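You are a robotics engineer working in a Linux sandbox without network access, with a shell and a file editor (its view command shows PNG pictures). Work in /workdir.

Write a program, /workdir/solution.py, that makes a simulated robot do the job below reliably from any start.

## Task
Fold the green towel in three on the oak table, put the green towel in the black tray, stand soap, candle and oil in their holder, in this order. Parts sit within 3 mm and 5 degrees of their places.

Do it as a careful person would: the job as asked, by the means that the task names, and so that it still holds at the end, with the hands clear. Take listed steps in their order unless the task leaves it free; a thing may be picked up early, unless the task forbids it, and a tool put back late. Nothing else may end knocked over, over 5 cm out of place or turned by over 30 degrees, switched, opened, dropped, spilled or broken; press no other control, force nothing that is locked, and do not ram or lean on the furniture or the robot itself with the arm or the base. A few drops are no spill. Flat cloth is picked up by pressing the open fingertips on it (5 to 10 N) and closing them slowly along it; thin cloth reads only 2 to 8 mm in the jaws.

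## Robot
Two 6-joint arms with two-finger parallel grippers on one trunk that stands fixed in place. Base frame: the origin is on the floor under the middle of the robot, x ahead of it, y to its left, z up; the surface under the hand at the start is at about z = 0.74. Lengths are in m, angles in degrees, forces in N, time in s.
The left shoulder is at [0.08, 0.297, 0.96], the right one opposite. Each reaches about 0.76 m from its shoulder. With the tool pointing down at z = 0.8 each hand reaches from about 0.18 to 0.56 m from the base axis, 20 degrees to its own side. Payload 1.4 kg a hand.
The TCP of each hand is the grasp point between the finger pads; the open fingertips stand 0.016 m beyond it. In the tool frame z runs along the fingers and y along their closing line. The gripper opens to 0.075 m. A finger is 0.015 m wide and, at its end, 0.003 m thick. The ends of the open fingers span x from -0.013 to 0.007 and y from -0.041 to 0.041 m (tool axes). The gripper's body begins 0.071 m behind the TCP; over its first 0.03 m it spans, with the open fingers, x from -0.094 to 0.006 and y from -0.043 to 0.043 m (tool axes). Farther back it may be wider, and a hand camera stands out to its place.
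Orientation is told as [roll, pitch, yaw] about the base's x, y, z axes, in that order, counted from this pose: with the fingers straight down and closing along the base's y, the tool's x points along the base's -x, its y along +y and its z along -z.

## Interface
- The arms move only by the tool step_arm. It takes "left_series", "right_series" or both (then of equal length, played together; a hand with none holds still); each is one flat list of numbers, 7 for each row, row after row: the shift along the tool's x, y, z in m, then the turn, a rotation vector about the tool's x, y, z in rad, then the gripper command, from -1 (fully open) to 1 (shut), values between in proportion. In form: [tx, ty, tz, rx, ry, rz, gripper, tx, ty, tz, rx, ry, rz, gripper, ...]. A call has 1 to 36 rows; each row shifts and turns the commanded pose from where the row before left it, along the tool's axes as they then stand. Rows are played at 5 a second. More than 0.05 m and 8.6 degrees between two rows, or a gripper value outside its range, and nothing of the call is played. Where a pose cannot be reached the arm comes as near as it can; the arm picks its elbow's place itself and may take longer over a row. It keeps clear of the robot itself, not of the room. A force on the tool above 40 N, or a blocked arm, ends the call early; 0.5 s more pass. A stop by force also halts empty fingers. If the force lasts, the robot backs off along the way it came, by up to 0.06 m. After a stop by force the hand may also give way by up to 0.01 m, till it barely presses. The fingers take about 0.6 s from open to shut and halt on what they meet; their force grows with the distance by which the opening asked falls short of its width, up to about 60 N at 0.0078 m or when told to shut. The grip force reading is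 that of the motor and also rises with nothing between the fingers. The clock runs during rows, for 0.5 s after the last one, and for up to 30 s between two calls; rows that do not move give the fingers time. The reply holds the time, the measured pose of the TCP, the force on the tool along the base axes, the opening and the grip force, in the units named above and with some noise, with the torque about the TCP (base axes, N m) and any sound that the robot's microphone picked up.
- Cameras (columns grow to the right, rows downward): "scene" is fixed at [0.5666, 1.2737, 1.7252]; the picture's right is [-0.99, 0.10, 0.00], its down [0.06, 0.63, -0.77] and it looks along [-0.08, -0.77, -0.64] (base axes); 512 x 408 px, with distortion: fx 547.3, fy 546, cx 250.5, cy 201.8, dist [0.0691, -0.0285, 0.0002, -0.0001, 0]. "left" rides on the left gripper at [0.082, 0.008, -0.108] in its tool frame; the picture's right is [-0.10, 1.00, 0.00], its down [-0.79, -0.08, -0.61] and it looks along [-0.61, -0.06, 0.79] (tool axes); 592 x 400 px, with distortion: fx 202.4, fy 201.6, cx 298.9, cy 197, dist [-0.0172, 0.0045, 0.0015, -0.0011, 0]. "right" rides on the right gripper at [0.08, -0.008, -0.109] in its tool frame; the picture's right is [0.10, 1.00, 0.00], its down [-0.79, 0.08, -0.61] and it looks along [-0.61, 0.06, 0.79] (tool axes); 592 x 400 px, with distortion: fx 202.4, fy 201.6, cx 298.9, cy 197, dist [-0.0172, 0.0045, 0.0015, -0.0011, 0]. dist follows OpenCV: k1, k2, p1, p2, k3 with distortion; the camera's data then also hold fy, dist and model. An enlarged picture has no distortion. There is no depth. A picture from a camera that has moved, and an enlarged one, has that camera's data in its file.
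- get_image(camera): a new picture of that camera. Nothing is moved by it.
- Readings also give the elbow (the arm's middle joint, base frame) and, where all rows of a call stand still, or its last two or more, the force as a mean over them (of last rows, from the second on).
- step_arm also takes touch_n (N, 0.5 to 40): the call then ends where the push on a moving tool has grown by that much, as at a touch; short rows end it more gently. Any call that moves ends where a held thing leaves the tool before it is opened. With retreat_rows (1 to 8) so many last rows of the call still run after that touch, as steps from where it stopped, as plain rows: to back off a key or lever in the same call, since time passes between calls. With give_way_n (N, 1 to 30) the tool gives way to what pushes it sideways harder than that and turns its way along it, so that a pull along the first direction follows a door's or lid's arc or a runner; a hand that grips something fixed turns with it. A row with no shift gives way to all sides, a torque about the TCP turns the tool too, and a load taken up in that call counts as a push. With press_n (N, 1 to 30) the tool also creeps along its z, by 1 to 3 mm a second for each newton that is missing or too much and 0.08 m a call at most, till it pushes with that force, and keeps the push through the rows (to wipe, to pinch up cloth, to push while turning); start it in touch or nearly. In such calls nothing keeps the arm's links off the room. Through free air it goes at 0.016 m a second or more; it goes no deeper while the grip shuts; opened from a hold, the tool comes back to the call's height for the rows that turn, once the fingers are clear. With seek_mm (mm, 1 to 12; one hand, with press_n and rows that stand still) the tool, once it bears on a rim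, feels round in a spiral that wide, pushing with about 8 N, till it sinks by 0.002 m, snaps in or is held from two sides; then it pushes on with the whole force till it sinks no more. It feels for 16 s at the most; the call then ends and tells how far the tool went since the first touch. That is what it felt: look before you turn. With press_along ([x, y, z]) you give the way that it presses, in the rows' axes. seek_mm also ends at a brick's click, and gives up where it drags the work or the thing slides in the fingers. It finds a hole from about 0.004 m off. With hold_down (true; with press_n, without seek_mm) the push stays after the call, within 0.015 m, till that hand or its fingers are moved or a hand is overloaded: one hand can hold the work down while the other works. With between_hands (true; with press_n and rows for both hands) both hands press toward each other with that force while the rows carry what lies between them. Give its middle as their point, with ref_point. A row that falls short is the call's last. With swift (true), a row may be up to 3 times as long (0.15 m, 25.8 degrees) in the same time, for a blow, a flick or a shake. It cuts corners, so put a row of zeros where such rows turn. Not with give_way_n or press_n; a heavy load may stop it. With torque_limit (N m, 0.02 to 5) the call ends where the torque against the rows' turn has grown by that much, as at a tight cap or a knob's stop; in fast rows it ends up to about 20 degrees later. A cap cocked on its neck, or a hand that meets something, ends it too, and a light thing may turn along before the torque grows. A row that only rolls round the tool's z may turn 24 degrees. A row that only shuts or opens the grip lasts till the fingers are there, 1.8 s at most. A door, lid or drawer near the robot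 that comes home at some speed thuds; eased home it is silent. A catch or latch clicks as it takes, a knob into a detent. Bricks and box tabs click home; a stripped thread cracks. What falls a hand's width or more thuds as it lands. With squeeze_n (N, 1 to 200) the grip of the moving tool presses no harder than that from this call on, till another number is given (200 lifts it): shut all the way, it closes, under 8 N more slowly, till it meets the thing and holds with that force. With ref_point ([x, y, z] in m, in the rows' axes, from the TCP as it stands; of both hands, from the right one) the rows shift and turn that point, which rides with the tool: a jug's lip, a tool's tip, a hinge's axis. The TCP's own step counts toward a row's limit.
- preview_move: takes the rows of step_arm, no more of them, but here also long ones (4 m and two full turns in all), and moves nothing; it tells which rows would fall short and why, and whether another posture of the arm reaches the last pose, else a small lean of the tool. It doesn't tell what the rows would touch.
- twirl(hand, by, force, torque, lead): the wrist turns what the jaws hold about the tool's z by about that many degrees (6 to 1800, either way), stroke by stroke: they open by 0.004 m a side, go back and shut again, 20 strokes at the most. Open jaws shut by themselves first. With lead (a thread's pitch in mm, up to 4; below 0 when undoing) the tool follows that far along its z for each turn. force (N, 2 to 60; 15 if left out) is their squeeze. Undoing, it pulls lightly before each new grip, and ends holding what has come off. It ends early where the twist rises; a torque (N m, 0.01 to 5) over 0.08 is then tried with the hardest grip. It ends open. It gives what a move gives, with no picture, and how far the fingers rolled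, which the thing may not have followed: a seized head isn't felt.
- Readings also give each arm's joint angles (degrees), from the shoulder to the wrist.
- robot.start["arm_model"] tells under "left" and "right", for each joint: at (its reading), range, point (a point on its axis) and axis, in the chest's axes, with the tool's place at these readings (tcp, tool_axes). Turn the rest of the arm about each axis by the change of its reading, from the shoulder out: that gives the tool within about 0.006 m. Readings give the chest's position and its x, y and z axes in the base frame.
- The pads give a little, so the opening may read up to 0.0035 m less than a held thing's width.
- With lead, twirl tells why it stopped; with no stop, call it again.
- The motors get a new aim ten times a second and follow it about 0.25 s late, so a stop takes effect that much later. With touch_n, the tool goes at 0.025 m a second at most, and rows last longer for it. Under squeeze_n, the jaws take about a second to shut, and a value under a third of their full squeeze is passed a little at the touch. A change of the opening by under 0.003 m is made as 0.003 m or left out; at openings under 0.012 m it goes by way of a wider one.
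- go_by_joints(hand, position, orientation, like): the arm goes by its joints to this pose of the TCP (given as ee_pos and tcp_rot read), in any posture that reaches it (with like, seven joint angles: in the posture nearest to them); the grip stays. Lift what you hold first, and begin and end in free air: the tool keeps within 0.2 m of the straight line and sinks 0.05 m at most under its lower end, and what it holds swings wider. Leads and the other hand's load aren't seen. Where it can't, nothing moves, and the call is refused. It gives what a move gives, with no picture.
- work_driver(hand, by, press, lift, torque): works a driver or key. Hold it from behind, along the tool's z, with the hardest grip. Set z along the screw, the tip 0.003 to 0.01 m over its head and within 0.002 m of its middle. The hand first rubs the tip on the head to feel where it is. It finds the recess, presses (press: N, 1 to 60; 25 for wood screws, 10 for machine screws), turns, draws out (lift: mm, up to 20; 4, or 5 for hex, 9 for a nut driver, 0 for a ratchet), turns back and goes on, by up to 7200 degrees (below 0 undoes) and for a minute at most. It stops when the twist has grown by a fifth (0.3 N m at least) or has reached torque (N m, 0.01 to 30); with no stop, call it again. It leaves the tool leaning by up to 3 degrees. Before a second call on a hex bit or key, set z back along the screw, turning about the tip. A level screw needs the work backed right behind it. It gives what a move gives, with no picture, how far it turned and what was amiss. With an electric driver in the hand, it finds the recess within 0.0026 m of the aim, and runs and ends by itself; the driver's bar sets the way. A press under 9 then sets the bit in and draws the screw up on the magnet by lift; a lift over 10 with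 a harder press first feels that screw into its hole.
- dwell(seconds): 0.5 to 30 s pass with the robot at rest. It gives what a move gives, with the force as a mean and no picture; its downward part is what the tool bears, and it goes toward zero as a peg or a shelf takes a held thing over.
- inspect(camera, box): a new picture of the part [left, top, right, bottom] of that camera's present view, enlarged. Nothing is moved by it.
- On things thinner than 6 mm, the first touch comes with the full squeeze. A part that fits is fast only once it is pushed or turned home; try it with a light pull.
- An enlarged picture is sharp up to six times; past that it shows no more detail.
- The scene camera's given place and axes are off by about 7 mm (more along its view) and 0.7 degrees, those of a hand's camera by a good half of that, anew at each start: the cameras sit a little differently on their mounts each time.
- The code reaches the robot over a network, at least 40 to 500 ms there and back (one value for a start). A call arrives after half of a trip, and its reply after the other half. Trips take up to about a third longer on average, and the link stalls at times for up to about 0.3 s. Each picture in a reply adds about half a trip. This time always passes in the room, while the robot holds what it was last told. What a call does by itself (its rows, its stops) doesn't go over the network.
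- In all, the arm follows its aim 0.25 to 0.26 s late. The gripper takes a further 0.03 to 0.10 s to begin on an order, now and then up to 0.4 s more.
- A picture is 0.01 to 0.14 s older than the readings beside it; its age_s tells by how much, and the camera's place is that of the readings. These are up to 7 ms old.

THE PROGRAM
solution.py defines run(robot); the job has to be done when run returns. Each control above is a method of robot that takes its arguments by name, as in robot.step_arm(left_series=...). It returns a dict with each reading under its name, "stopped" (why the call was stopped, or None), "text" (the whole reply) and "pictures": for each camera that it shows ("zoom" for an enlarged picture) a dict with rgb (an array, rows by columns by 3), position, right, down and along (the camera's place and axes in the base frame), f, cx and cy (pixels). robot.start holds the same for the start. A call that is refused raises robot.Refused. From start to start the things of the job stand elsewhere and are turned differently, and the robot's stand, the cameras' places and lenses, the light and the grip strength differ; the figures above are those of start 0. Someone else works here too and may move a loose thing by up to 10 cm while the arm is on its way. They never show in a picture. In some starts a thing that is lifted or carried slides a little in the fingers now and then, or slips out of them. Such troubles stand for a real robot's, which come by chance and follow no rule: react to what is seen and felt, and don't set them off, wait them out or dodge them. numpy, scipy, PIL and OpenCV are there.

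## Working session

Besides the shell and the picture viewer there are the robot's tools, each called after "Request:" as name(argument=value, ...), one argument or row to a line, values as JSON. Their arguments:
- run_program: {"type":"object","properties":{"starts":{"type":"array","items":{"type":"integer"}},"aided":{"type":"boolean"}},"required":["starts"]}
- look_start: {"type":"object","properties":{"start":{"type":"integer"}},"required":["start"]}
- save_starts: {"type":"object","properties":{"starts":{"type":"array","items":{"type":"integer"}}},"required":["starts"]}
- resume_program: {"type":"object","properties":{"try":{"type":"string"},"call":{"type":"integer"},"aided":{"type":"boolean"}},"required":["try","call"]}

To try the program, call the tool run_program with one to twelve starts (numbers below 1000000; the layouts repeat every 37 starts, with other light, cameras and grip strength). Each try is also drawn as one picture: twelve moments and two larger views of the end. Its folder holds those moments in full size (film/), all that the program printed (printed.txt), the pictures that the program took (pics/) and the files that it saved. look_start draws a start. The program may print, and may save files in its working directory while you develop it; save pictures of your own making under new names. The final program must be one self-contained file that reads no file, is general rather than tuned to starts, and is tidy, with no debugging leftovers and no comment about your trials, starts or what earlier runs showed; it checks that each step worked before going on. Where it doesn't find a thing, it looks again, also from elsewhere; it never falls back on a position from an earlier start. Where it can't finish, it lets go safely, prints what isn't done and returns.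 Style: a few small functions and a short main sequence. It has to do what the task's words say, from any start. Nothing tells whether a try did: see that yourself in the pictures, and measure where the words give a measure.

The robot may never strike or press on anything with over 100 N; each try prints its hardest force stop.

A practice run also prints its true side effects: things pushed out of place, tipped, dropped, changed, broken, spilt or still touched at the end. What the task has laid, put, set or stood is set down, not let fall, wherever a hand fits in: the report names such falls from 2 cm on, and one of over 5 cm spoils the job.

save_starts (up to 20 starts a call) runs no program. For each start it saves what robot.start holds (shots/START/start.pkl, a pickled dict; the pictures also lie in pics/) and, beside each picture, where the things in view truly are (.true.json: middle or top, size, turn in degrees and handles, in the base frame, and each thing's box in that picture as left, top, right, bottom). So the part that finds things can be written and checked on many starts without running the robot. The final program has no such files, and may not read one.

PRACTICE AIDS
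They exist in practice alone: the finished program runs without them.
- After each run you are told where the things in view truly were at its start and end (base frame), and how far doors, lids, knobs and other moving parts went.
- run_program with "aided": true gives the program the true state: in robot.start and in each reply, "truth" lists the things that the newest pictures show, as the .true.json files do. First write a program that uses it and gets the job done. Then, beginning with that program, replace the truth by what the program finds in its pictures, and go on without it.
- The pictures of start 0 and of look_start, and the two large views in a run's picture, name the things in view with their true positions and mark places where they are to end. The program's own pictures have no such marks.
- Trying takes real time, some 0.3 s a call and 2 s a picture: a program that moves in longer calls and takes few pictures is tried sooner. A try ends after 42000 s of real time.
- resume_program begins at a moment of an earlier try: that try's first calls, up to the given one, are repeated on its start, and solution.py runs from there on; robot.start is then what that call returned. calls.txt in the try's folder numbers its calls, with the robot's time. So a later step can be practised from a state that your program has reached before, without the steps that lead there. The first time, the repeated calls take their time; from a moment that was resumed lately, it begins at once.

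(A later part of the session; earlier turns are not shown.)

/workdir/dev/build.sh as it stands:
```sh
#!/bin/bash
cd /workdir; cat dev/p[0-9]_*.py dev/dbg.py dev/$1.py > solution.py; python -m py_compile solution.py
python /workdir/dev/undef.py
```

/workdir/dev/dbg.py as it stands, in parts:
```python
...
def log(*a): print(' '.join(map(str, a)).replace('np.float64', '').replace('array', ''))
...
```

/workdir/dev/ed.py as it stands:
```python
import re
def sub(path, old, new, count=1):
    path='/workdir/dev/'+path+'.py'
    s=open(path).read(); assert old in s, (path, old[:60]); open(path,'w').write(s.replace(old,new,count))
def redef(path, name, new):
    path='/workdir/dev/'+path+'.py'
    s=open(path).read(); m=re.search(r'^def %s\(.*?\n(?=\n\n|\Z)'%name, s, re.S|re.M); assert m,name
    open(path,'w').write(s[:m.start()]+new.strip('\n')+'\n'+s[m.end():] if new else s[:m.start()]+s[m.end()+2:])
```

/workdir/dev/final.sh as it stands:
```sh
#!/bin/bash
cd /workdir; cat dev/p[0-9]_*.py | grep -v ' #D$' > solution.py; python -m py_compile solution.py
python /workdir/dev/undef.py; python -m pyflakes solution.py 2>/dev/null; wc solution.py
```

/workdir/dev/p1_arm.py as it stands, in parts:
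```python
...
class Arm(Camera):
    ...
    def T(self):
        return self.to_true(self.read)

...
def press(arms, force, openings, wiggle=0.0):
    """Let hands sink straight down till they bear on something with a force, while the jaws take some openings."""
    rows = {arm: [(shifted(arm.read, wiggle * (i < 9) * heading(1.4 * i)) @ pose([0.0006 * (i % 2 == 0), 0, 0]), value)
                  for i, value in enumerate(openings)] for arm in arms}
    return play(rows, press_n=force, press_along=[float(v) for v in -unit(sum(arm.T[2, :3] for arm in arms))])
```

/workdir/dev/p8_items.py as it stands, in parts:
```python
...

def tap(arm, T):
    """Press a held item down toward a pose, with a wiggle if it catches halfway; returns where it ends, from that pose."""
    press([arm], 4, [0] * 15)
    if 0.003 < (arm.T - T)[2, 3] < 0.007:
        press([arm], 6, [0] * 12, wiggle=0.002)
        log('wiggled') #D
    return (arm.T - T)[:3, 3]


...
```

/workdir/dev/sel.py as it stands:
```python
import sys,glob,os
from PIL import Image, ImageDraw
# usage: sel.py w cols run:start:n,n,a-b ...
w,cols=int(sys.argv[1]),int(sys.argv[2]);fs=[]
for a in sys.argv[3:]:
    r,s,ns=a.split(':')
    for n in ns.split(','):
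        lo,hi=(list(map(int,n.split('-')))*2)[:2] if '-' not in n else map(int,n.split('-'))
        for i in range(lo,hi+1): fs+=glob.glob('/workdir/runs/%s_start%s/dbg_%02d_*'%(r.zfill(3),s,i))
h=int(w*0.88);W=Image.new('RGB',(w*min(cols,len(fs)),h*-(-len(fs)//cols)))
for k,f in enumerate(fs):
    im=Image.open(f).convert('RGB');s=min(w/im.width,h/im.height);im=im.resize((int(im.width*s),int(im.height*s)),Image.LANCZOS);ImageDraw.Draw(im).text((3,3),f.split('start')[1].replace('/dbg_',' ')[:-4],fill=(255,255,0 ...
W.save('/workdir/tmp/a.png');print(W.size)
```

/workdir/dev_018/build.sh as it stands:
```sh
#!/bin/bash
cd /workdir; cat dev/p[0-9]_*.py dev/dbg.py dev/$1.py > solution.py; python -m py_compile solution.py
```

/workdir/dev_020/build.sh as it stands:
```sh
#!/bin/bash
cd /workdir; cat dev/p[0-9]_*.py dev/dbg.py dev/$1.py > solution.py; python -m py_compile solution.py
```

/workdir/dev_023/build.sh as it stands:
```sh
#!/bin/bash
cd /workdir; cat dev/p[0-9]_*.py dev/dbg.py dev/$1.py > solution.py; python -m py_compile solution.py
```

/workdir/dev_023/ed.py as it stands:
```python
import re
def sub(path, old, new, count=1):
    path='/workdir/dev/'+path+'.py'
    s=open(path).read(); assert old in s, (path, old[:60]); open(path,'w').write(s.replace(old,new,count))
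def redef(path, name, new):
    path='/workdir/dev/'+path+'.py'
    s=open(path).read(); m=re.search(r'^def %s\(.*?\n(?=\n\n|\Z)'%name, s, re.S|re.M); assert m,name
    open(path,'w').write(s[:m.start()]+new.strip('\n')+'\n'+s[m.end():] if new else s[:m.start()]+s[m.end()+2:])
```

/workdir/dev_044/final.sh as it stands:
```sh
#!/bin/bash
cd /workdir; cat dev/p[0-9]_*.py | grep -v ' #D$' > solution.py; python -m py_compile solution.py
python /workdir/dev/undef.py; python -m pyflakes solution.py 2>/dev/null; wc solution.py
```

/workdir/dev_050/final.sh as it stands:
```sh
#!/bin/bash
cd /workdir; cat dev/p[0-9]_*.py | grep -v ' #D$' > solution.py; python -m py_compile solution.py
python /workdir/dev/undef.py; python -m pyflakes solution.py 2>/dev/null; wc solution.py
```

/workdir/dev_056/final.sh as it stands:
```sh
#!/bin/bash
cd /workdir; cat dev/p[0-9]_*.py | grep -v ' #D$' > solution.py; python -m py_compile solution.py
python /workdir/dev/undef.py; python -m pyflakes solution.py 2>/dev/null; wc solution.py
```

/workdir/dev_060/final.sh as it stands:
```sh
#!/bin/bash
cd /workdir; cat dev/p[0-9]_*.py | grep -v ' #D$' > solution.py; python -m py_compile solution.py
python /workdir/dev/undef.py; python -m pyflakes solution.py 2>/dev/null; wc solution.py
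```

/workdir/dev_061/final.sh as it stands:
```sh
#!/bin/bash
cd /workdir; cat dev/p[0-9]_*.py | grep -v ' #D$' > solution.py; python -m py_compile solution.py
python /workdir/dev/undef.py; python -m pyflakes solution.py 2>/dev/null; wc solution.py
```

```bash
cd /workdir && dev/final.sh; for s in 60 62 63 64 65 66 67 68 69 70 71 193; do echo "== $s"; sed -n '/^LAY\|^NOLAY/,$p' runs/079_start$s/log.txt | grep -E '^(LAY|NOLAY|ASIDE|FAILED|examine|DONE|PLAN)' | cut -c1-150 | head -16; done
```

```text
  2341  14534 113407 solution.py
== 60
LAY soap [0.558 0.041 0.779] [-0.85 -0.53 -0.  ]
examine soap [-0.51  0.72 -0.46] [ 1.3  1.5 -0.3 88.7]
examine candle [0. 0. 1.] [0.9 0.7 0.5 0. ]
examine oil [0. 0. 1.] [0.8 0.6 0.  0. ]
ASIDE soap left [0.553 0.011] [0.384 0.055] tilt 15
ASIDE soap left [0.386 0.054] [0.4  0.08] tilt 45
FAILED a move was stopped: stopped in row 9 (left hand): the held thing left the tool; the commanded pose is now the measured one ['<lambda>', 'do_ite
examine soap [-0.97  0.24  0.  ] [ 0.8  1.9  0.  -0.1]
examine candle [0. 0. 1.] [0.8 0.9 0.5 0. ]
examine oil [0. 0. 1.] [1.1 1.1 0.  0. ]
ASIDE soap left [0.406 0.102] [0.4  0.11] tilt 45
PLAN soap left tilt 30 0.018 1.71
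DONE True
== 62
LAY oil [ 0.58  -0.037  0.787] [0.06 1.   0.  ]
examine oil [0.02 0.99 0.11] [ 0.9 -0.1 -3.7 -0. ]
ASIDE oil right [ 0.58  -0.051] [ 0.412 -0.092] tilt 40
ASIDE oil right [ 0.414 -0.091] [ 0.43 -0.13] tilt 45
FAILED a move was stopped: stopped in row 2 (right hand): the force on the tool passed its limit at 48 N (the readings are from after the stop); the c
examine oil [ 0.41 -0.91  0.  ] [ 1.7 -0.4  0.5  0. ]
ASIDE oil right [ 0.413 -0.083] [ 0.43 -0.13] tilt 45
FAILED a move was stopped: stopped in row 2 (right hand): the force on the tool passed its limit at 43 N (the readings are from after the stop); the c
examine oil [ 0.41 -0.91  0.  ] [ 1.5 -0.2  0.5  0. ]
ASIDE oil right [ 0.413 -0.083] [ 0.43 -0.13] tilt 45
PLAN oil left tilt 30 0.033 2.47
FAILED the oil is not where it was ['<lambda>', 'do_item', 'stand_in_holder', 'pick']
examine oil [ 1.   -0.07  0.  ] [ 2.  -2.1  0.5 -0. ]
ASIDE oil right [ 0.409 -0.124] [ 0.412 -0.092] tilt 0
ASIDE oil right [ 0.411 -0.092] [ 0.43 -0.13] tilt 45
FAILED a move was stopped: stopped in row 14 (right hand): the held thing left the tool; the commanded pose is now the measured one ['<lambda>', 'do_i
== 63
LAY oil [0.646 0.439 0.786] [-0.99  0.14  0.  ]
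examine oil [-0.95  0.04  0.32] [ 0.5  7.5 -2.4  0. ]
ASIDE oil left [0.651 0.448] [0.46 0.29] tilt 50
PLAN oil left tilt 20 0.033 1.69
DONE True
== 64
LAY soap [0.533 0.043 0.779] [ 0.07  1.   -0.  ]
examine soap [-1.    0.08  0.02] [ 0.4 -0.3  1.1 88.7]
examine candle [0. 0. 1.] [-0.1  0.   0.5 -0. ]
examine oil [0. 0. 1.] [ 0.5 -0.6  0.   0. ]
FAILED the soap is out of reach ['<lambda>', 'do_item', 'stand_in_holder', 'prepare_transfer', 'set_aside']
examine soap [-1.    0.08  0.02] [ 0.3  0.5  1.7 88.8]
examine candle [0. 0. 1.] [ 0.1  0.4  0.5 -0. ]
examine oil [0. 0. 1.] [ 0.7 -0.3  0.  -0. ]
FAILED the soap is out of reach ['<lambda>', 'do_item', 'stand_in_holder', 'prepare_transfer', 'set_aside']
examine soap [-1.    0.08  0.02] [ 0.4  0.1  1.4 88.8]
examine candle [0. 0. 1.] [ 0.   0.3  0.5 -0. ]
examine oil [0. 0. 1.] [ 0.8 -0.4  0.   0. ]
FAILED the soap is out of reach ['<lambda>', 'do_item', 'stand_in_holder', 'prepare_transfer', 'set_aside']
examine soap [-1.    0.08  0.02] [ 0.4  0.1  1.3 88.7]
examine candle [0. 0. 1.] [ 0.1  0.4  0.5 -0. ]
examine oil [0. 0. 1.] [ 0.7 -0.4  0.   0. ]
== 65
LAY candle [0.565 0.258 0.793] [-0.99 -0.12 -0.  ]
examine candle [-0.9  -0.12  0.42] [-7.7 -1.9  5.9 -0. ]
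examine oil [-0.17  0.08  0.98] [ 1.6 -0.5  6.6  0. ]
ASIDE candle left [0.569 0.261] [0.46 0.41] tilt 40
PLAN candle left tilt 0 0.046 0.6
DONE True
== 66
LAY oil [0.223 0.453 0.786] [ 0.85 -0.52 -0.  ]
examine candle [0. 0. 1.] [-0.1  0.   0.5 -0. ]
examine oil [ 0.8  -0.53  0.29] [-1.  -1.4 -1.8 -0. ]
PLAN candle left tilt 0 0.046 0.99
FAILED the item does not go into its seat ['<lambda>', 'do_item', 'stand_in_holder', 'feel_in']
examine candle [0. 0. 1.] [-0.2 -0.5  0.5 -0. ]
FAILED the oil is not to be seen ['<lambda>', 'do_item', 'find_items', 'examine', 'survey', 'find']
examine candle [0. 0. 1.] [-0.4  0.3  0.5 -0. ]
FAILED the oil is not to be seen ['<lambda>', 'do_item', 'find_items', 'examine', 'survey', 'find']
examine candle [0. 0. 1.] [-0.5  0.3  0.5 -0. ]
FAILED the oil is not to be seen ['<lambda>', 'do_item', 'find_items', 'examine', 'survey', 'find']
DONE False
== 67
LAY oil [0.685 0.07  0.786] [-0.88  0.48 -0.  ]
examine oil [-0.87  0.46  0.15] [-0.2 -0.7 -0.3 -0. ]
FAILED the oil is out of reach ['<lambda>', 'do_item', 'stand_in_holder', 'prepare_transfer', 'set_aside']
examine oil [-0.87  0.47  0.14] [-0.3 -1.4  0.1 -0. ]
FAILED the oil is out of reach ['<lambda>', 'do_item', 'stand_in_holder', 'prepare_transfer', 'set_aside']
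examine oil [-0.87  0.47  0.15] [-0.1 -0.4 -0.5 -0. ]
FAILED the oil is out of reach ['<lambda>', 'do_item', 'stand_in_holder', 'prepare_transfer', 'set_aside']
examine oil [-0.87  0.47  0.15] [-0.3 -0.9 -0.4 -0. ]
FAILED the oil is out of reach ['<lambda>', 'do_item', 'stand_in_holder', 'prepare_transfer', 'set_aside']
DONE False
== 68
NOLAY soap
examine soap [0. 0. 1.] [-0.3 -0.8  0.   1.1]
examine candle [0. 0. 1.] [-0.7  0.6  0.5 -0. ]
examine oil [0. 0. 1.] [0.2 0.3 0.  0. ]
PLAN soap left tilt 0 0.018 0.56
DONE True
== 69
LAY candle [0.704 0.251 0.793] [-0.34  0.94 -0.  ]
examine candle [-0.37  0.86  0.34] [ 1.1  2.3 -1.7  0. ]
examine oil [0. 0. 1.] [-0.3  0.   0.   0. ]
FAILED the candle is out of reach ['<lambda>', 'do_item', 'stand_in_holder', 'prepare_transfer', 'set_aside']
examine candle [-0.37  0.86  0.34] [ 1.1  2.5 -1.8  0. ]
examine oil [0. 0. 1.] [ 0.1 -0.1  0.   0. ]
FAILED the candle is out of reach ['<lambda>', 'do_item', 'stand_in_holder', 'prepare_transfer', 'set_aside']
examine candle [-0.37  0.86  0.35] [ 1.   1.9 -1.5  0. ]
examine oil [0. 0. 1.] [-0.2 -0.   0.   0. ]
FAILED the candle is out of reach ['<lambda>', 'do_item', 'stand_in_holder', 'prepare_transfer', 'set_aside']
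examine candle [-0.36  0.87  0.34] [ 1.   2.2 -1.8  0. ]
examine oil [0. 0. 1.] [-0.2 -0.1  0.   0. ]
FAILED the candle is out of reach ['<lambda>', 'do_item', 'stand_in_holder', 'prepare_transfer', 'set_aside']
DONE False
== 70
LAY oil [0.611 0.367 0.786] [-0.07 -1.   -0.  ]
examine oil [-0.12 -0.99 -0.1 ] [ 0.1  3.2 -2.7 -0. ]
ASIDE oil left [0.508 0.386] [0.46 0.35] tilt 50
PLAN oil left tilt 40 0.033 3.06
DONE True
== 71
LAY oil [0.632 0.037 0.786] [-1.   -0.07 -0.  ]
examine oil [-1.   -0.06  0.  ] [ 0.2 -0.3 -6.5  0. ]
FAILED the oil is out of reach ['<lambda>', 'do_item', 'stand_in_holder', 'prepare_transfer', 'set_aside']
examine oil [-1.   -0.08  0.  ] [ 0.2 -0.8 -6.5  0. ]
FAILED the oil is out of reach ['<lambda>', 'do_item', 'stand_in_holder', 'prepare_transfer', 'set_aside']
examine oil [-0.99 -0.01  0.17] [-0.1 -0.6 -4.5  0. ]
FAILED the oil is out of reach ['<lambda>', 'do_item', 'stand_in_holder', 'prepare_transfer', 'set_aside']
examine oil [-1.   -0.09  0.  ] [ 0.1 -0.9 -6.5  0. ]
FAILED the oil is out of reach ['<lambda>', 'do_item', 'stand_in_holder', 'prepare_transfer', 'set_aside']
DONE False
== 193
LAY oil [0.742 0.33  0.786] [-0.96 -0.28 -0.  ]
examine oil [-0.95 -0.26  0.18] [ 2.3 -0.2  3.3  0. ]
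FAILED the oil is out of reach ['<lambda>', 'do_item', 'stand_in_holder', 'prepare_transfer', 'set_aside']
examine oil [-0.95 -0.26  0.17] [ 2.2 -0.3  2.6  0. ]
FAILED the oil is out of reach ['<lambda>', 'do_item', 'stand_in_holder', 'prepare_transfer', 'set_aside']
examine oil [-0.95 -0.26  0.18] [ 2.4 -0.   2.8  0. ]
FAILED the oil is out of reach ['<lambda>', 'do_item', 'stand_in_holder', 'prepare_transfer', 'set_aside']
examine oil [-0.95 -0.26  0.18] [2.4 0.1 3.4 0. ]
FAILED the oil is out of reach ['<lambda>', 'do_item', 'stand_in_holder', 'prepare_transfer', 'set_aside']
DONE False
```

```bash
cd /workdir && grep -v '^  #\|^find' runs/079_start66/log.txt | cut -c1-130 | awk '/^tap/{n++; if(n>4) next} !/^tap|^wig/{n=0} {print}' | head -70; ls runs/079_start66 | grep dbg | head -40 | tr '\n' ' '; python - <<'EOF'
import glob
from PIL import Image, ImageDraw
fs=[]
for s in (64,67,69,71,193,62):
    fs+=sorted(glob.glob(f'/workdir/runs/079_start{s}/dbg_*examine*'))[-6 if s==64 else -4 if s==69 else -2:][:2]
W=Image.new('RGB',(1600,960))
for k,f in enumerate(fs):
    im=Image.open(f).convert('RGB'); im=im.resize((400,int(400*im.height/im.width))); ImageDraw.Draw(im).text((3,3),f.split('start')[1],fill=(255,255,0)); W.paste(im,(400*(k%4),320*(k//4)))
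W.save('/workdir/tmp/a.png')
EOF
```

```text
START 66
TABLE [0.498 0.181] -0.1
STATE cal call 0
SURVEY [-0.3  0.4  0.  -0.5]
STRAIN 0.4
PLAN soap left tilt 10 0.018 0.93
pick 1.0 [ 1.  -1.1]
load 0.71 0
holder 0.78 [ 0.7 -1.   1.1] left true [ 0.4 -0.7  1.1 -0.6]
tap [-0.   0.7 18.8] [-0.5  0.1  2.3]
SEATED left 0.99 ('soap', ([0.3, 1.1]), (0.016), (0.0))
SURVEY [-0.3  0.2  0.  -0.6]
PLAN candle left tilt 10 0.046 0.67
pick 1.0 [-1.2 -0.5]
load 0.65 0
holder 0.76 [ 0.2 -0.2  1.4] left true [-0.   0.1  1.4 -0.7]
tap [-0.2 -0.5 18.8] [-0.4 -1.8  7.3]
tap [-0.5  1.8 19.3] [-0.6  0.4 10. ]
tap [ 2.   1.  19.5] [ 0.7 -1.1  8.3]
tap [ 2.6  3.3 19.2] [ 1.5  2.1 15.2]
Trouble: the item does not go into its seat
FAILED the item does not go into its seat ['do_item', 'stand_in_holder', 'feel_in']
STATE fail call 145
examine candle [0. 0. 1.] [-0.4  0.9  0.5 -0. ]
examine oil [0. 0. 1.] [-0.9 -0.   0.  -0. ]
SURVEY [-0.3  0.2  0.  -0.5]
PLAN candle left tilt 5 0.046 0.7
pick 1.0 [-1.7 -1.7]
load 0.56 3
Trouble: the candle has slid in the fingers
FAILED the candle has slid in the fingers ['do_item', 'stand_in_holder']
STATE fail call 182
examine candle [0. 0. 1.] [-0.8  0.1  0.5 -0. ]
examine oil [0. 0. 1.] [-0.9 -0.   0.  -0. ]
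SURVEY [-0.2  0.3  0.  -0.6]
PLAN candle left tilt 5 0.046 0.72
pick 1.0 [-1.8 -1.3]
Trouble: a move was stopped: stopped in row 4 (left hand): the held thing left the tool; the commanded pose is now the measured on
FAILED a move was stopped: stopped in row 4 (left hand): the held thing left the tool; the commanded pose is now the measured one 
STATE fail call 214
examine candle [0. 0. 1.] [-0.8  0.6  0.5 -0. ]
examine oil [0. 0. 1.] [-1.   0.1  0.  -0. ]
SURVEY [-0.2  0.3  0.  -0.6]
PLAN candle left tilt 10 0.046 0.58
pick 1.0 [-0.8 -1.2]
load 0.65 0
holder 0.75 [ 0.3 -0.8  1.5] left true [ 0.1 -0.5  1.5 -0.7]
tap [ 0.3  0.5 19.3] [-0.3 -0.4  7.4]
tap [ 1.6  2.4 19.6] [0.3 0.6 7.7]
tap [ 2.8 -0.5 18.6] [ 1.2 -0.8  7.5]
tap [-0.3  2.6 19. ] [-0.4  2.6 11.5]
Trouble: the item does not go into its seat
FAILED the item does not go into its seat ['do_item', 'stand_in_holder', 'feel_in']
STATE fail call 343
examine candle [0. 0. 1.] [-0.5  0.2  0.5 -0. ]
examine oil [0. 0. 1.] [-0.8 -0.4  0.  -0. ]
SURVEY [-0.2  0.3  0.  -0.6]
PLAN candle left tilt 10 0.046 0.58
pick 1.0 [-1.2 -0.5]
load 0.62 0
holder 0.75 [ 0.4 -0.6  1.2] left true [ 0.2 -0.3  1.2 -0.8]
tap [-0.4 -0.6 18.7] [-1.  -0.6  7.9]
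tap [ 1.8  0.9 18.9] [ 0.6 -0.8  7.1]
tap [ 0.7  2.5 19.2] [ 1.3  2.3 11.3]
tap [-1.   2.4 18.6] [-1.   0.4  8.9]
Trouble: the item does not go into its seat
FAILED the item does not go into its seat ['do_item', 'stand_in_holder', 'feel_in']
STATE fail call 475
SURVEY [-0.   0.3  0.  -0.6]
LAY oil [0.223 0.453 0.786] [ 0.85 -0.52 -0.  ]
dbg_01_pick.png dbg_02_held.png dbg_03_seat.png dbg_04_placed.png dbg_05_pick.png dbg_06_held.png dbg_07_seat.png dbg_08_examine.png dbg_09_examine.png dbg_10_examine.png dbg_11_examine.png dbg_12_pick.png dbg_13_held.png dbg_14_examine.png dbg_15_examine.png dbg_16_examine.png dbg_17_examine.png dbg_18_pick.png dbg_19_examine.png dbg_20_examine.png dbg_21_examine.png dbg_22_examine.png dbg_23_pick.png dbg_24_held.png dbg_25_seat.png dbg_26_examine.png dbg_27_examine.png dbg_28_examine.png dbg_29_examine.png dbg_30_pick.png dbg_31_held.png dbg_32_seat.png dbg_33_pick.png dbg_34_examine.png dbg_35_examine.png dbg_36_examine.png dbg_37_examine.png dbg_38_pick.png dbg_39_held.png dbg_40_seat.png 
```

View /workdir/tmp/a.png

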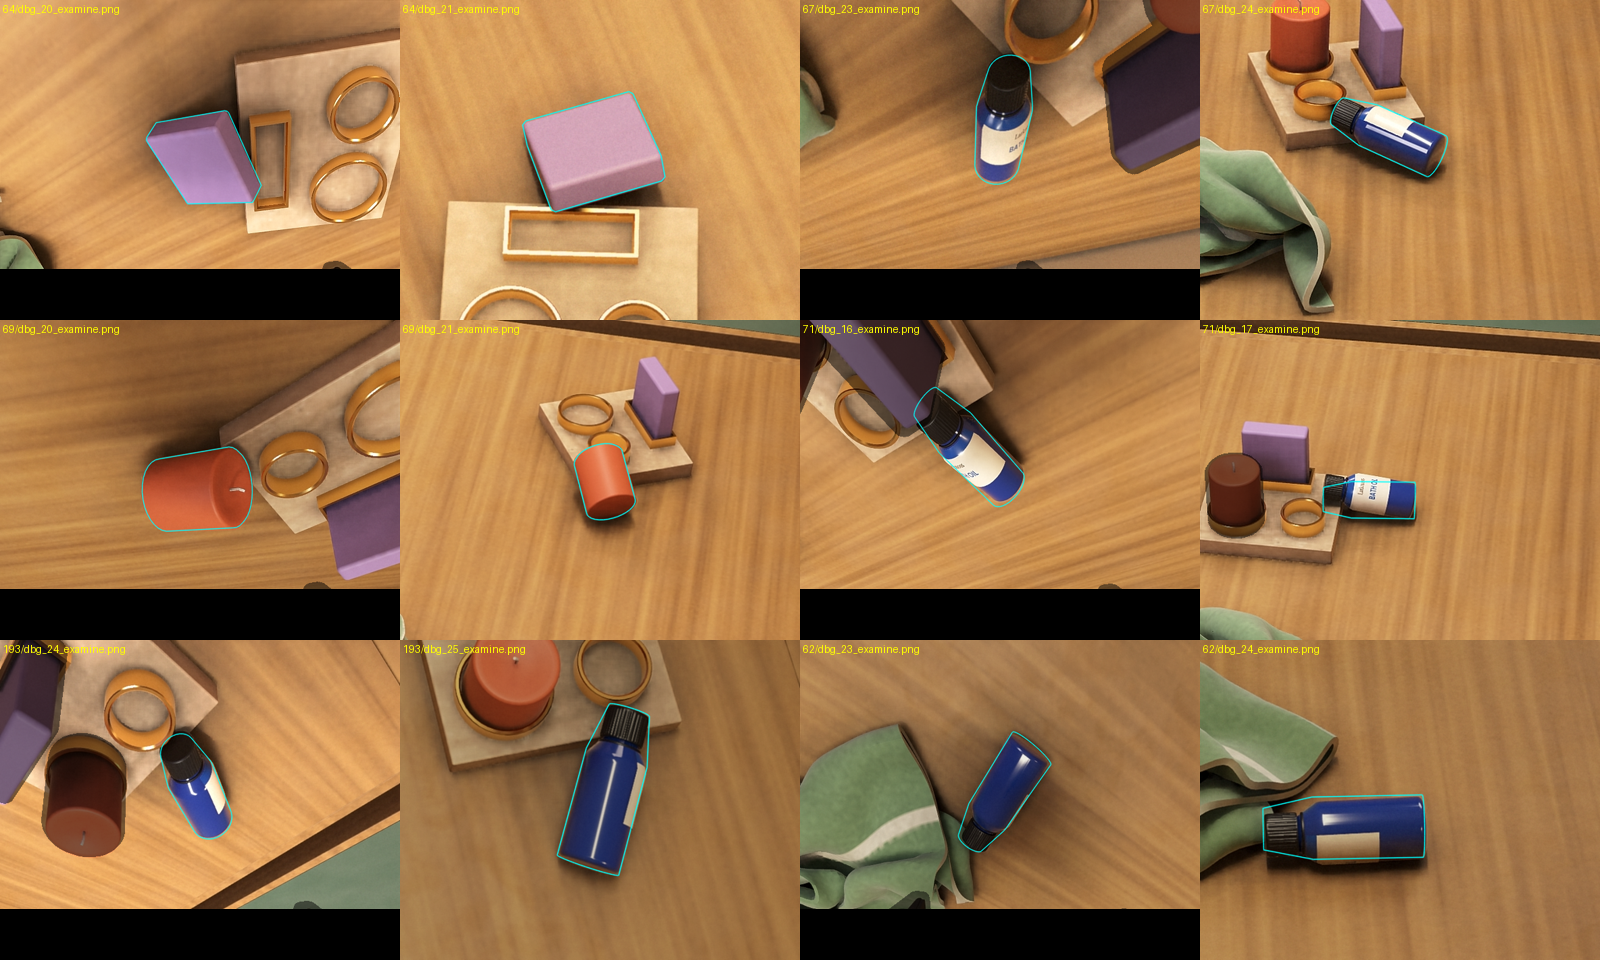

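```bash
cd /workdir && sed -n '/^PLAN candle/,/^FAILED/p' runs/079_start66/log.txt | head -48 | cut -c1-210; grep '^tap' runs/079_start66/log.txt | sed -n '2,42p' | awk -F'[][]' '{printf "[%s] ", $4}'; echo; for d in runs/*_start66 runs/*_start29 runs/*_start103; do echo $d; grep -E '^(PLAN|tap|RESULT)' $d/log.txt | head -8; done 2>/dev/null | head -50; python dev/sel.py 500 3 79:66:3-7,9
```

```text
PLAN candle left tilt 10 0.046 0.67
  #38 t=59/62 L16 [0.486 0.53  0.857] w75.0 F[-1 -1  1]    
pick 1.0 [-1.2 -0.5]
  #41 t=61/64 L4 [0.482 0.532 0.785] w71.0 F[-1  0  1]    
  #42 t=62/64 L2 [0.482 0.531 0.781] w71.0 F[0 0 0]    
  #43 t=64/66 L3 [0.483 0.532 0.78 ] w44.8 F[-2 -1  0] {'squeeze_n': 30}   
  #45 t=66/67 L2 [0.481 0.531 0.793] w44.8 F[-2 -2 -2]    
  #46 t=69/70 L15 [0.3   0.401 0.835] w44.8 F[0 1 0]    
load 0.65 0
holder 0.76 [ 0.2 -0.2  1.4] left true [-0.   0.1  1.4 -0.7]
  #50 t=72/75 L3 [0.299 0.4   0.812] w44.6 F[0 0 1]    
  #51 t=75/78 L15 [0.299 0.399 0.801] w44.6 F[0 1 0] {'press_n': 4, 'press_along': [0.16913315570868118, 0.0009100948003685009, 0.9855927898313164]}   
tap [-0.2 -0.5 18.8] [-0.4 -1.8  7.3]
  #52 t=76/79 L2 [0.299 0.398 0.815] w44.6 F[ 0  1 -3]    
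  #53 t=77/79 L2 [0.299 0.402 0.814] w44.6 F[ 3  1 -1]    
  #54 t=78/80 L2 [0.299 0.402 0.813] w44.6 F[ 2  0 -1]    
  #55 t=82/83 L15 [0.299 0.401 0.804] w44.6 F[ 0 -2  0] {'press_n': 4, 'press_along': [0.17239016740908647, -0.0007514086664386091, 0.9850284592668799]}   
tap [-0.5  1.8 19.3] [-0.6  0.4 10. ]
  #56 t=83/85 L2 [0.299 0.402 0.818] w44.6 F[ 4  1 -2]    
  #57 t=84/86 L2 [0.301 0.401 0.813] w44.6 F[-2 -1 -1]    
  #58 t=88/89 L15 [0.3   0.399 0.802] w44.6 F[0 0 1] {'press_n': 4, 'press_along': [0.16911444582629762, -0.005968970295771967, 0.9855783457475477]}   
tap [ 2.   1.  19.5] [ 0.7 -1.1  8.3]
  #59 t=89/90 L2 [0.3   0.399 0.817] w44.6 F[ 0  0 -3]    
  #60 t=90/91 L2 [0.302 0.404 0.813] w44.6 F[ 2  0 -1]    
  #61 t=91/92 L2 [0.302 0.404 0.813] w44.6 F[1 0 0]    
  #62 t=95/95 L15 [0.301 0.402 0.809] w44.6 F[-1 -1  6] {'press_n': 4, 'press_along': [0.17063161312883995, -0.005961980376447267, 0.9853168563416749]}   
tap [ 2.6  3.3 19.2] [ 1.5  2.1 15.2]
  #63 t=96/97 L2 [0.301 0.403 0.823] w44.6 F[ 0  1 -2]    
  #64 t=97/98 L2 [0.298 0.402 0.814] w44.6 F[ 0 -1  0]    
  #65 t=98/98 L2 [0.298 0.402 0.812] w44.6 F[ 0 -1  0]    
  #66 t=99/99 L2 [0.297 0.402 0.812] w44.6 F[ 0  1 -2]    
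  #67 t=102/103 L15 [0.298 0.4   0.802] w44.6 F[0 1 0] {'press_n': 4, 'press_along': [0.1741056143553577, -0.0007646006189267385, 0.9847266881911128]}   
tap [-2.1  1.4 18.4] [-1.2 -0.4  8.2]
  #68 t=104/104 L2 [0.298 0.4   0.817] w44.6 F[ 1  0 -4]    
  #69 t=105/105 L2 [0.303 0.403 0.813] w44.6 F[-3 -1  0]    
  #70 t=106/106 L2 [0.302 0.402 0.813] w44.6 F[ 0  1 -1]    
  #71 t=110/109 L15 [0.302 0.401 0.809] w44.6 F[0 0 8] {'press_n': 4, 'press_along': [0.1741984170542452, -0.0024918036768207517, 0.9847074196989843]}   
tap [ 2.8  1.2 19.1] [ 3.   0.9 14.9]
  #72 t=110/110 L2 [0.302 0.401 0.822] w44.6 F[ 0  0 -2]    
  #73 t=112/111 L2 [0.298 0.403 0.815] w44.6 F[0 0 0]    
  #74 t=113/112 L2 [0.298 0.405 0.812] w44.6 F[ 0 -1  0]    
  #75 t=114/113 L2 [0.298 0.404 0.812] w44.6 F[ 1  0 -1]    
  #76 t=115/114 L2 [0.299 0.404 0.814] w44.6 F[-3 -2  0]    
  #77 t=118/117 L15 [0.298 0.404 0.809] w44.6 F[2 0 5] {'press_n': 4, 'press_along': [0.16862792065449073, 0.0025645243851197437, 0.985676441633065]}   
tap [-0.6  4.  19.8] [-1.8  3.7 15.2]
  #78 t=120/118 L2 [0.298 0.403 0.823] w44.6 F[ 0  0 -4]    
  #79 t=120/119 L2 [0.297 0.403 0.814] w44.6 F[0 0 0]    
  #80 t=122/120 L2 [0.297 0.402 0.811] w44.6 F[ 0  0 -1]    
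[-0.4 -1.8  7.3] [-0.6  0.4 10. ] [ 0.7 -1.1  8.3] [ 1.5  2.1 15.2] [-1.2 -0.4  8.2] [ 3.   0.9 14.9] [-1.8  3.7 15.2] [-2.7  1.2 15.3] [ 1.1 -1.9  8.2] [-1.4 -1.5  7.6] [ 3.5 -1.3 15.2] [-0.4  3.5 15.5] [-1.2 -1.6  7.8] [-5.  -1.  15.2] [ 0.  -3.6  9. ] [-1.5 -2.4  8.6] [ 0.7 -3.2 11.7] [ 2.8  3.7 15.1] [ 3.3 -4.7 15. ] [-0.6  2.5 15. ] [-0.3 -0.4  7.4] [0.3 0.6 7.7] [ 1.2 -0.8  7.5] [-0.4  2.6 11.5] [-0.9 -0.3  7.3] [ 2.8  2.  11.4] [-0.4 -2.2  7.6] [-3.7  1.4 11.5] [-1.  -1.4  7.6] [ 1.1 -1.5  9. ] [ 1.3 -0.9  7.5] [-4.2 -1.  11.2] [ 1.7 -1.7  8.4] [ 4.4  0.1 11.4] [-0.8  2.5 11.3] [-0.6 -2.4  7. ] [ 0.9  2.7 11.2] [-2.4 -3.8 11.2] [ 3.1 -3.6 11.2] [-3.4  4.  11.3] [-1.  -0.6  7.9] 
runs/060_start66
runs/069_start66
runs/070_start66
runs/079_start66
PLAN soap left tilt 10 0.018 0.93
tap [-0.   0.7 18.8] [-0.5  0.1  2.3]
PLAN candle left tilt 10 0.046 0.67
tap [-0.2 -0.5 18.8] [-0.4 -1.8  7.3]
tap [-0.5  1.8 19.3] [-0.6  0.4 10. ]
tap [ 2.   1.  19.5] [ 0.7 -1.1  8.3]
tap [ 2.6  3.3 19.2] [ 1.5  2.1 15.2]
tap [-2.1  1.4 18.4] [-1.2 -0.4  8.2]
runs/012_start29
runs/021_start29
runs/024_start29
runs/025_start29
runs/031_start29
runs/032_start29
runs/033_start29
runs/034_start29
runs/035_start29
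runs/036_start29
runs/*_start103
(1500, 880)
```

View /workdir/tmp/a.png

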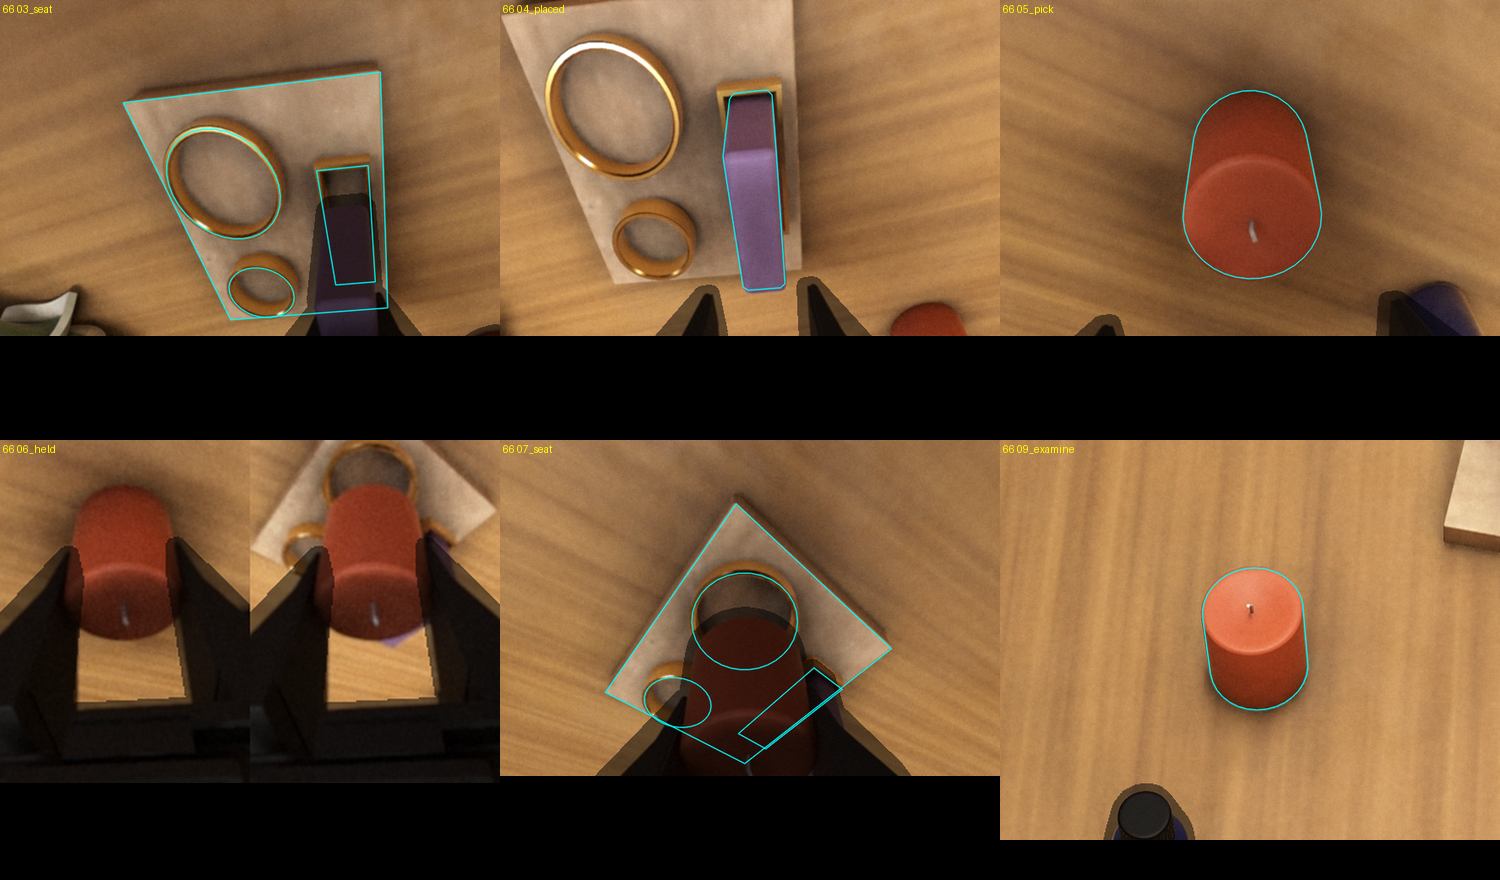

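```bash
cd /workdir && cat > dev/t68.py <<'EOF'
import glob,re,collections,numpy as np
rows=collections.defaultdict(list)
for f in sorted(glob.glob('/workdir/runs/0[4-7]*/log.txt')):
    last={}
    for l in open(f):
        if not l.startswith('  #'): continue
        p=re.search(r"'press_n': (\d+)",l)
        for m in re.finditer(r"([LR])(\d+) \[([^\]]*)\] w([\d.]+) F\[([^\]]*)\]",l):
            z=float(m[3].split()[2]); F=int(m[5].split()[2])
            if p and m[1] in last: rows[int(p[1]),int(m[2])].append((round(1000*(last[m[1]]-z)),F,f.split('/')[3]))
            last[m[1]]=z
for k,v in sorted(rows.items()):
    d=np.array([x[:2] for x in v]); print(k,len(v),'sink pct',np.percentile(d[:,0],[1,5,25,50,95]),'F pct',np.percentile(d[:,1],[1,5,25,50,95]))
print(collections.Counter(x[2] for x in rows[4,15] if 9<x[0]<15 and x[1]<2))
print([x for x in rows[3,22] if x[0]<15 and x[1]<2])
EOF
python dev/t68.py; grep -n 'press(' dev/p*.py; sed -n '/^def pinch(/,/^def [a-z]*(x/p' dev/p5_towel.py | head -30
```

```text
(3, 22) 351 sink pct [ 0.   4.5 18.  20.  29.5] F pct [0. 2. 3. 4. 7.]
(4, 15) 666 sink pct [ 3.    5.25  9.   11.   21.  ] F pct [0. 1. 5. 6. 8.]
(5, 2) 1 sink pct [1. 1. 1. 1. 1.] F pct [10. 10. 10. 10. 10.]
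(5, 6) 21 sink pct [ 2.  2.  4.  6. 13.] F pct [1. 1. 4. 4. 7.]
(5, 7) 17 sink pct [ 0.48  2.4   6.   12.   17.2 ] F pct [1.  1.  2.  4.  7.2]
(5, 8) 335 sink pct [ 4.  6. 13. 16. 22.] F pct [-1.  0.  1.  2.  6.]
(5, 9) 18 sink pct [ 3.17  3.85  8.25 11.5  17.  ] F pct [ 1.    1.    4.25  5.5  10.  ]
(5, 10) 12 sink pct [ 5.11  5.55 11.   15.   19.9 ] F pct [2.22 3.1  4.   4.5  7.35]
(5, 11) 14 sink pct [ 9.   9.  16.  18.5 22. ] F pct [0.13 0.65 5.   6.5  9.  ]
(5, 12) 14 sink pct [ 7.39  8.95 11.25 16.   19.35] F pct [ 5.13  5.65  7.    7.   10.35]
(5, 13) 12 sink pct [ 9.11  9.55 11.75 14.5  21.9 ] F pct [ 3.11  3.55  6.75  8.   10.45]
(5, 14) 33 sink pct [ 7.32  8.    9.   10.   21.  ] F pct [ 6.   6.   7.   8.  10.4]
(5, 15) 15 sink pct [ 7.14  7.7  11.5  16.   24.  ] F pct [ 4.14  4.7   5.5   7.   10.3 ]
(5, 16) 6 sink pct [ 3.4   5.   11.25 13.5  22.5 ] F pct [5.15 5.75 8.   8.   8.75]
(5, 17) 9 sink pct [ 7.16  7.8  11.   15.   21.4 ] F pct [7.08 7.4  8.   8.   9.6 ]
(5, 18) 18 sink pct [ 2.34  3.7   7.5  12.   18.15] F pct [ 7.17  7.85  8.    9.   11.15]
(5, 19) 14 sink pct [ 3.65  6.25 10.5  13.   16.7 ] F pct [ 7.   7.   8.   8.5 10.7]
(5, 20) 5 sink pct [13.12 13.6  16.   18.   20.4 ] F pct [ 6.16  6.8  10.   10.   10.  ]
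(5, 21) 10 sink pct [ 5.18  5.9   8.25 12.   15.1 ] F pct [8.   8.   8.   8.5  9.55]
(5, 22) 4 sink pct [ 9.06  9.3  10.5  11.5  13.7 ] F pct [8.   8.   8.   8.   8.85]
(5, 23) 10 sink pct [ 6.36  7.8  16.   16.   21.55] F pct [ 6.18  6.9   8.    8.5  10.  ]
(5, 24) 6 sink pct [ 0.3   1.5   7.75 16.   21.5 ] F pct [7.05 7.25 8.   8.5  9.75]
(5, 25) 9 sink pct [-4.28 -1.4   6.    8.   13.  ] F pct [6.08 6.4  7.   8.   9.  ]
(5, 26) 11 sink pct [ 2.1  2.5 10.5 11.  17. ] F pct [ 6.  6.  7.  8. 10.]
(5, 27) 11 sink pct [ 4.  4.  8. 16. 19.] F pct [7.  7.  8.  8.  9.5]
(5, 28) 15 sink pct [ 7.28  8.4  11.   14.   17.9 ] F pct [6. 6. 7. 8. 9.]
(5, 29) 6 sink pct [ 0.1   0.5   4.75 13.   14.  ] F pct [7.05 7.25 8.   8.   9.5 ]
(5, 30) 2 sink pct [19.02 19.1  19.5  20.   20.9 ] F pct [8.01 8.05 8.25 8.5  8.95]
(5, 31) 4 sink pct [16.06 16.3  17.5  18.5  19.  ] F pct [7.03 7.15 7.75 8.   8.  ]
(5, 32) 3 sink pct [12.04 12.2  13.   14.   20.3 ] F pct [8.  8.  8.  8.  8.9]
(5, 33) 1 sink pct [19. 19. 19. 19. 19.] F pct [6. 6. 6. 6. 6.]
(5, 34) 1 sink pct [2. 2. 2. 2. 2.] F pct [8. 8. 8. 8. 8.]
(5, 35) 1 sink pct [15. 15. 15. 15. 15.] F pct [10. 10. 10. 10. 10.]
(5, 36) 1 sink pct [11. 11. 11. 11. 11.] F pct [7. 7. 7. 7. 7.]
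(6, 12) 35 sink pct [0. 0. 1. 1. 9.] F pct [6. 6. 7. 7. 9.]
(7, 3) 10 sink pct [1.09 1.45 2.   2.   2.55] F pct [ 8.09  8.45  9.    9.   10.55]
(7, 4) 86 sink pct [-1.  0.  1.  2.  3.] F pct [ 1.    2.25  8.    9.   11.  ]
(7, 5) 36 sink pct [-0.3  1.   1.   2.   3. ] F pct [ 5.4  8.   9.  10.  11. ]
(7, 6) 21 sink pct [-1.8 -1.   1.   2.   4. ] F pct [ 4.  4.  9.  9. 10.]
(7, 7) 13 sink pct [0.12 0.6  1.   2.   4.2 ] F pct [ 4.48  6.4   8.    9.   11.4 ]
(7, 8) 7 sink pct [0.  0.  0.5 1.  3.4] F pct [ 2.12  2.6   4.    8.   10.4 ]
(7, 9) 1 sink pct [3. 3. 3. 3. 3.] F pct [11. 11. 11. 11. 11.]
(7, 10) 1 sink pct [6. 6. 6. 6. 6.] F pct [9. 9. 9. 9. 9.]
(7, 12) 1 sink pct [0. 0. 0. 0. 0.] F pct [3. 3. 3. 3. 3.]
(7, 16) 1782 sink pct [ 0.  4.  7.  9. 14.] F pct [ 2.  3.  9.  9. 11.]
(9, 7) 6 sink pct [-1.9 -1.5  0.   1.   3.5] F pct [ 3.4   5.   11.   11.   11.75]
(9, 9) 1 sink pct [-1. -1. -1. -1. -1.] F pct [13. 13. 13. 13. 13.]
(9, 16) 63 sink pct [ 7.  8. 10. 11. 15.] F pct [ 1.62  4.   11.   12.   13.  ]
Counter({'079_start66': 22, '054_start8': 1, '079_start62': 1})
[(14, 0, '058_start409')]
dev/p1_arm.py:288:def press(arms, force, openings, wiggle=0.0):
dev/p5_towel.py:223:    if press(poses, force, [opening] * 5 + list(np.linspace(opening, 0, 10)[1:]) + [0, 0]):
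dev/p5_towel.py:224:        press(poses, force, [*np.arange(min(arm.width for arm in poses), 0, -0.005), 0, 0])
dev/p5_towel.py:311:    press([arm], 5, [0.05] * 8)
dev/p7_fold.py:115:        with suppress(Failed):
dev/p8_items.py:186:    press([arm], 4, [0] * 15)
dev/p8_items.py:188:        press([arm], 6, [0] * 12, wiggle=0.002)
dev/p8_items.py:217:    press([arm], 3, [0] * 22)
def pinch(poses, opening, force=7):
    """Press the open fingertips on the cloth and close them slowly along it; returns whether cloth comes up."""
    for arm in poses:
        arm.opening = opening
    move({arm: [shifted(T, 0.025 * UP), shifted(T, 0.007 * UP)] for arm, T in poses.items()}, step=0.015, rest=1)
    if press(poses, force, [opening] * 5 + list(np.linspace(opening, 0, 10)[1:]) + [0, 0]):
        press(poses, force, [*np.arange(min(arm.width for arm in poses), 0, -0.005), 0, 0])
    play({arm: [(shifted(arm.read, rise * UP), 0) for rise in (0, 0.008, 0.016, 0.02, 0.02)] for arm in poses})
    return all(arm.width > 0.0017 for arm in poses)


def let_go(*arms, opening=0.055):
    set_jaws(arms, opening, 7)
    move({arm: [T, arm.eased(arm.raised(T, CLEAR))] for arm in arms for T in [shifted(arm.T, 0.02 * UP)]})


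def tip_pose(cell, arm, tip, twist, leeway, inset=0.036, like=None):
    point = tip.point + inset * (1 + 0.27 * abs(twist)) * heading(azimuth(tip.inward) - twist / 5)
    return pinch_pose(cell, arm, point, azimuth(tip.inward) + twist, leeway, like)


def pinch_tip(cell, arm, tip, twist, leeway, within=0.04):
    """Look closely at a tip of the towel, and pinch up a ridge turned by about twist from its middle line; returns by how much."""
    def aim(inset, like):
        poses = (tip_pose(cell, arm, tip, twist, leeway + more, inset, like) for more in (0, 15, 30, 45))
        return next((T for T in poses if T is not None), like)

    T = aim(0.036, None)
    if T is None:
        raise Failed("a corner of the towel is out of reach")
```

```bash
cd /workdir/dev && python - <<'EOF'
from ed import *
sub('p8_items','''def tap(arm, T):''','''def bear_down(arm, force):
    """Lower a held item with a light push till it sinks no more."""
    for rows in (16, 7, 8, 8, 8, 8):
        height = arm.T[2, 3]
        if press([arm], force, [0] * rows) or height - arm.T[2, 3] < 0.002:
            return


def tap(arm, T):''')
sub('p8_items','    press([arm], 4, [0] * 15)\n','    bear_down(arm, 4)\n')
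sub('p8_items','    press([arm], 3, [0] * 22)\n','    bear_down(arm, 3)\n')
EOF
./build.sh x25; grep -h "press_n': [34]," ../runs/0[5-7]*/log.txt | sed 's/.*}//' | cut -c1-90 | sed 's/row [0-9]*/row/' | sort | uniq -c | sort -rn | head
```

```text
    665    
     11   ['stops so far: 1, the hardest at 51 N'] 
      5   ['stops so far: 1, the hardest at 42 N'] 
      2   ['stops so far: 2, the hardest at 48 N'] 
```

Request:
run_program(
  starts=[66,8,63],
  aided=true,
)

```text
start 66: the program ran to its end; ended at 131 s after 91 calls; force stops 0; side effects: none; picture: runs/080_start66/film.png
truly, at the start (base frame, m): green towel middle [0.433, 0.174, 0.769], its own corners [[0.34, 0.258, 0.748], [0.43, 0.236, 0.743], [0.551, 0.085, 0.743], [0.46, 0.244, 0.743]], 18% lying open; oak table top [0.485, 0.17, 0.74], turned 90.0 degrees; guest tray top [0.375, -0.187, 0.745], turned -68.0 degrees; stone holder middle [0.33, 0.415, 0.755], turned -9.0 degrees; guest soap middle [0.407, 0.639, 0.77], turned -24.0 degrees; votive candle middle [0.483, 0.529, 0.767], turned 58.0 degrees; bath oil middle [0.52, 0.645, 0.782], turned 152.0 degrees; black tray middle [0.375, -0.187, 0.751], turned -68.0 degrees
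truly, at the end (base frame, m): green towel middle [0.433, 0.174, 0.769], its own corners [[0.34, 0.258, 0.748], [0.43, 0.236, 0.743], [0.551, 0.085, 0.743], [0.46, 0.244, 0.743]], 18% lying open; guest tray top [0.375, -0.187, 0.745], turned -68.0 degrees; stone holder middle [0.33, 0.415, 0.755], turned -9.0 degrees; guest soap middle [0.337, 0.45, 0.786], turned -10.0 degrees; votive candle middle [0.3, 0.4, 0.783], turned 64.0 degrees; bath oil middle [0.359, 0.389, 0.798], turned -160.0 degrees

start 8: the program ran to its end; ended at 350 s after 183 calls; force stops 0; side effects: none; picture: runs/080_start8/film.png
truly, at the start (base frame, m): green towel middle [0.514, -0.101, 0.768], its own corners [[0.476, 0.019, 0.748], [0.55, -0.053, 0.743], [0.563, -0.238, 0.743], [0.589, -0.06, 0.743]], 19% lying open; oak table top [0.534, -0.152, 0.74], turned 45.0 degrees; guest tray top [0.209, -0.346, 0.745], turned -117.0 degrees; stone holder middle [0.771, 0.251, 0.755], turned 135.0 degrees; guest soap middle [0.642, 0.251, 0.77], turned 148.0 degrees; votive candle middle [0.506, 0.114, 0.767], turned -49.0 degrees; bath oil middle [0.453, 0.194, 0.782], turned 94.0 degrees; black tray middle [0.209, -0.346, 0.751], turned -117.0 degrees
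truly, at the end (base frame, m): green towel middle [0.514, -0.101, 0.768], its own corners [[0.476, 0.019, 0.748], [0.55, -0.053, 0.743], [0.563, -0.238, 0.743], [0.589, -0.06, 0.743]], 19% lying open; guest tray top [0.209, -0.346, 0.745], turned -117.0 degrees; stone holder middle [0.762, 0.255, 0.755], turned 138.0 degrees; guest soap middle [0.739, 0.229, 0.786], turned 138.0 degrees; votive candle middle [0.796, 0.252, 0.783], turned -30.0 degrees; bath oil middle [0.751, 0.293, 0.798], turned 128.0 degrees; black tray middle [0.209, -0.346, 0.751], turned -117.0 degrees

start 63: the program ran to its end; ended at 195 s after 124 calls; force stops 0; side effects: none; picture: runs/080_start63/film.png
truly, at the start (base frame, m): green towel middle [0.476, -0.023, 0.763], its own corners [[0.377, 0.067, 0.749], [0.475, 0.03, 0.744], [0.567, -0.144, 0.743], [0.505, 0.031, 0.743]], 25% lying open; oak table top [0.485, -0.03, 0.74], turned 90.0 degrees; guest tray top [0.454, -0.39, 0.745], turned -109.0 degrees; stone holder middle [0.531, 0.456, 0.755], turned 40.0 degrees; guest soap middle [0.304, 0.257, 0.77], turned 95.0 degrees; votive candle middle [0.457, 0.267, 0.767], turned 12.0 degrees; bath oil middle [0.391, 0.318, 0.782], turned 170.0 degrees
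truly, at the end (base frame, m): green towel middle [0.476, -0.023, 0.763], its own corners [[0.377, 0.067, 0.749], [0.475, 0.03, 0.744], [0.567, -0.144, 0.743], [0.505, 0.031, 0.743]], 25% lying open; guest tray top [0.454, -0.39, 0.745], turned -109.0 degrees; stone holder middle [0.531, 0.456, 0.755], turned 40.0 degrees; guest soap middle [0.509, 0.483, 0.786], turned -141.0 degrees; votive candle middle [0.523, 0.422, 0.783], turned 121.0 degrees; bath oil middle [0.57, 0.461, 0.798], turned 179.0 degrees
```

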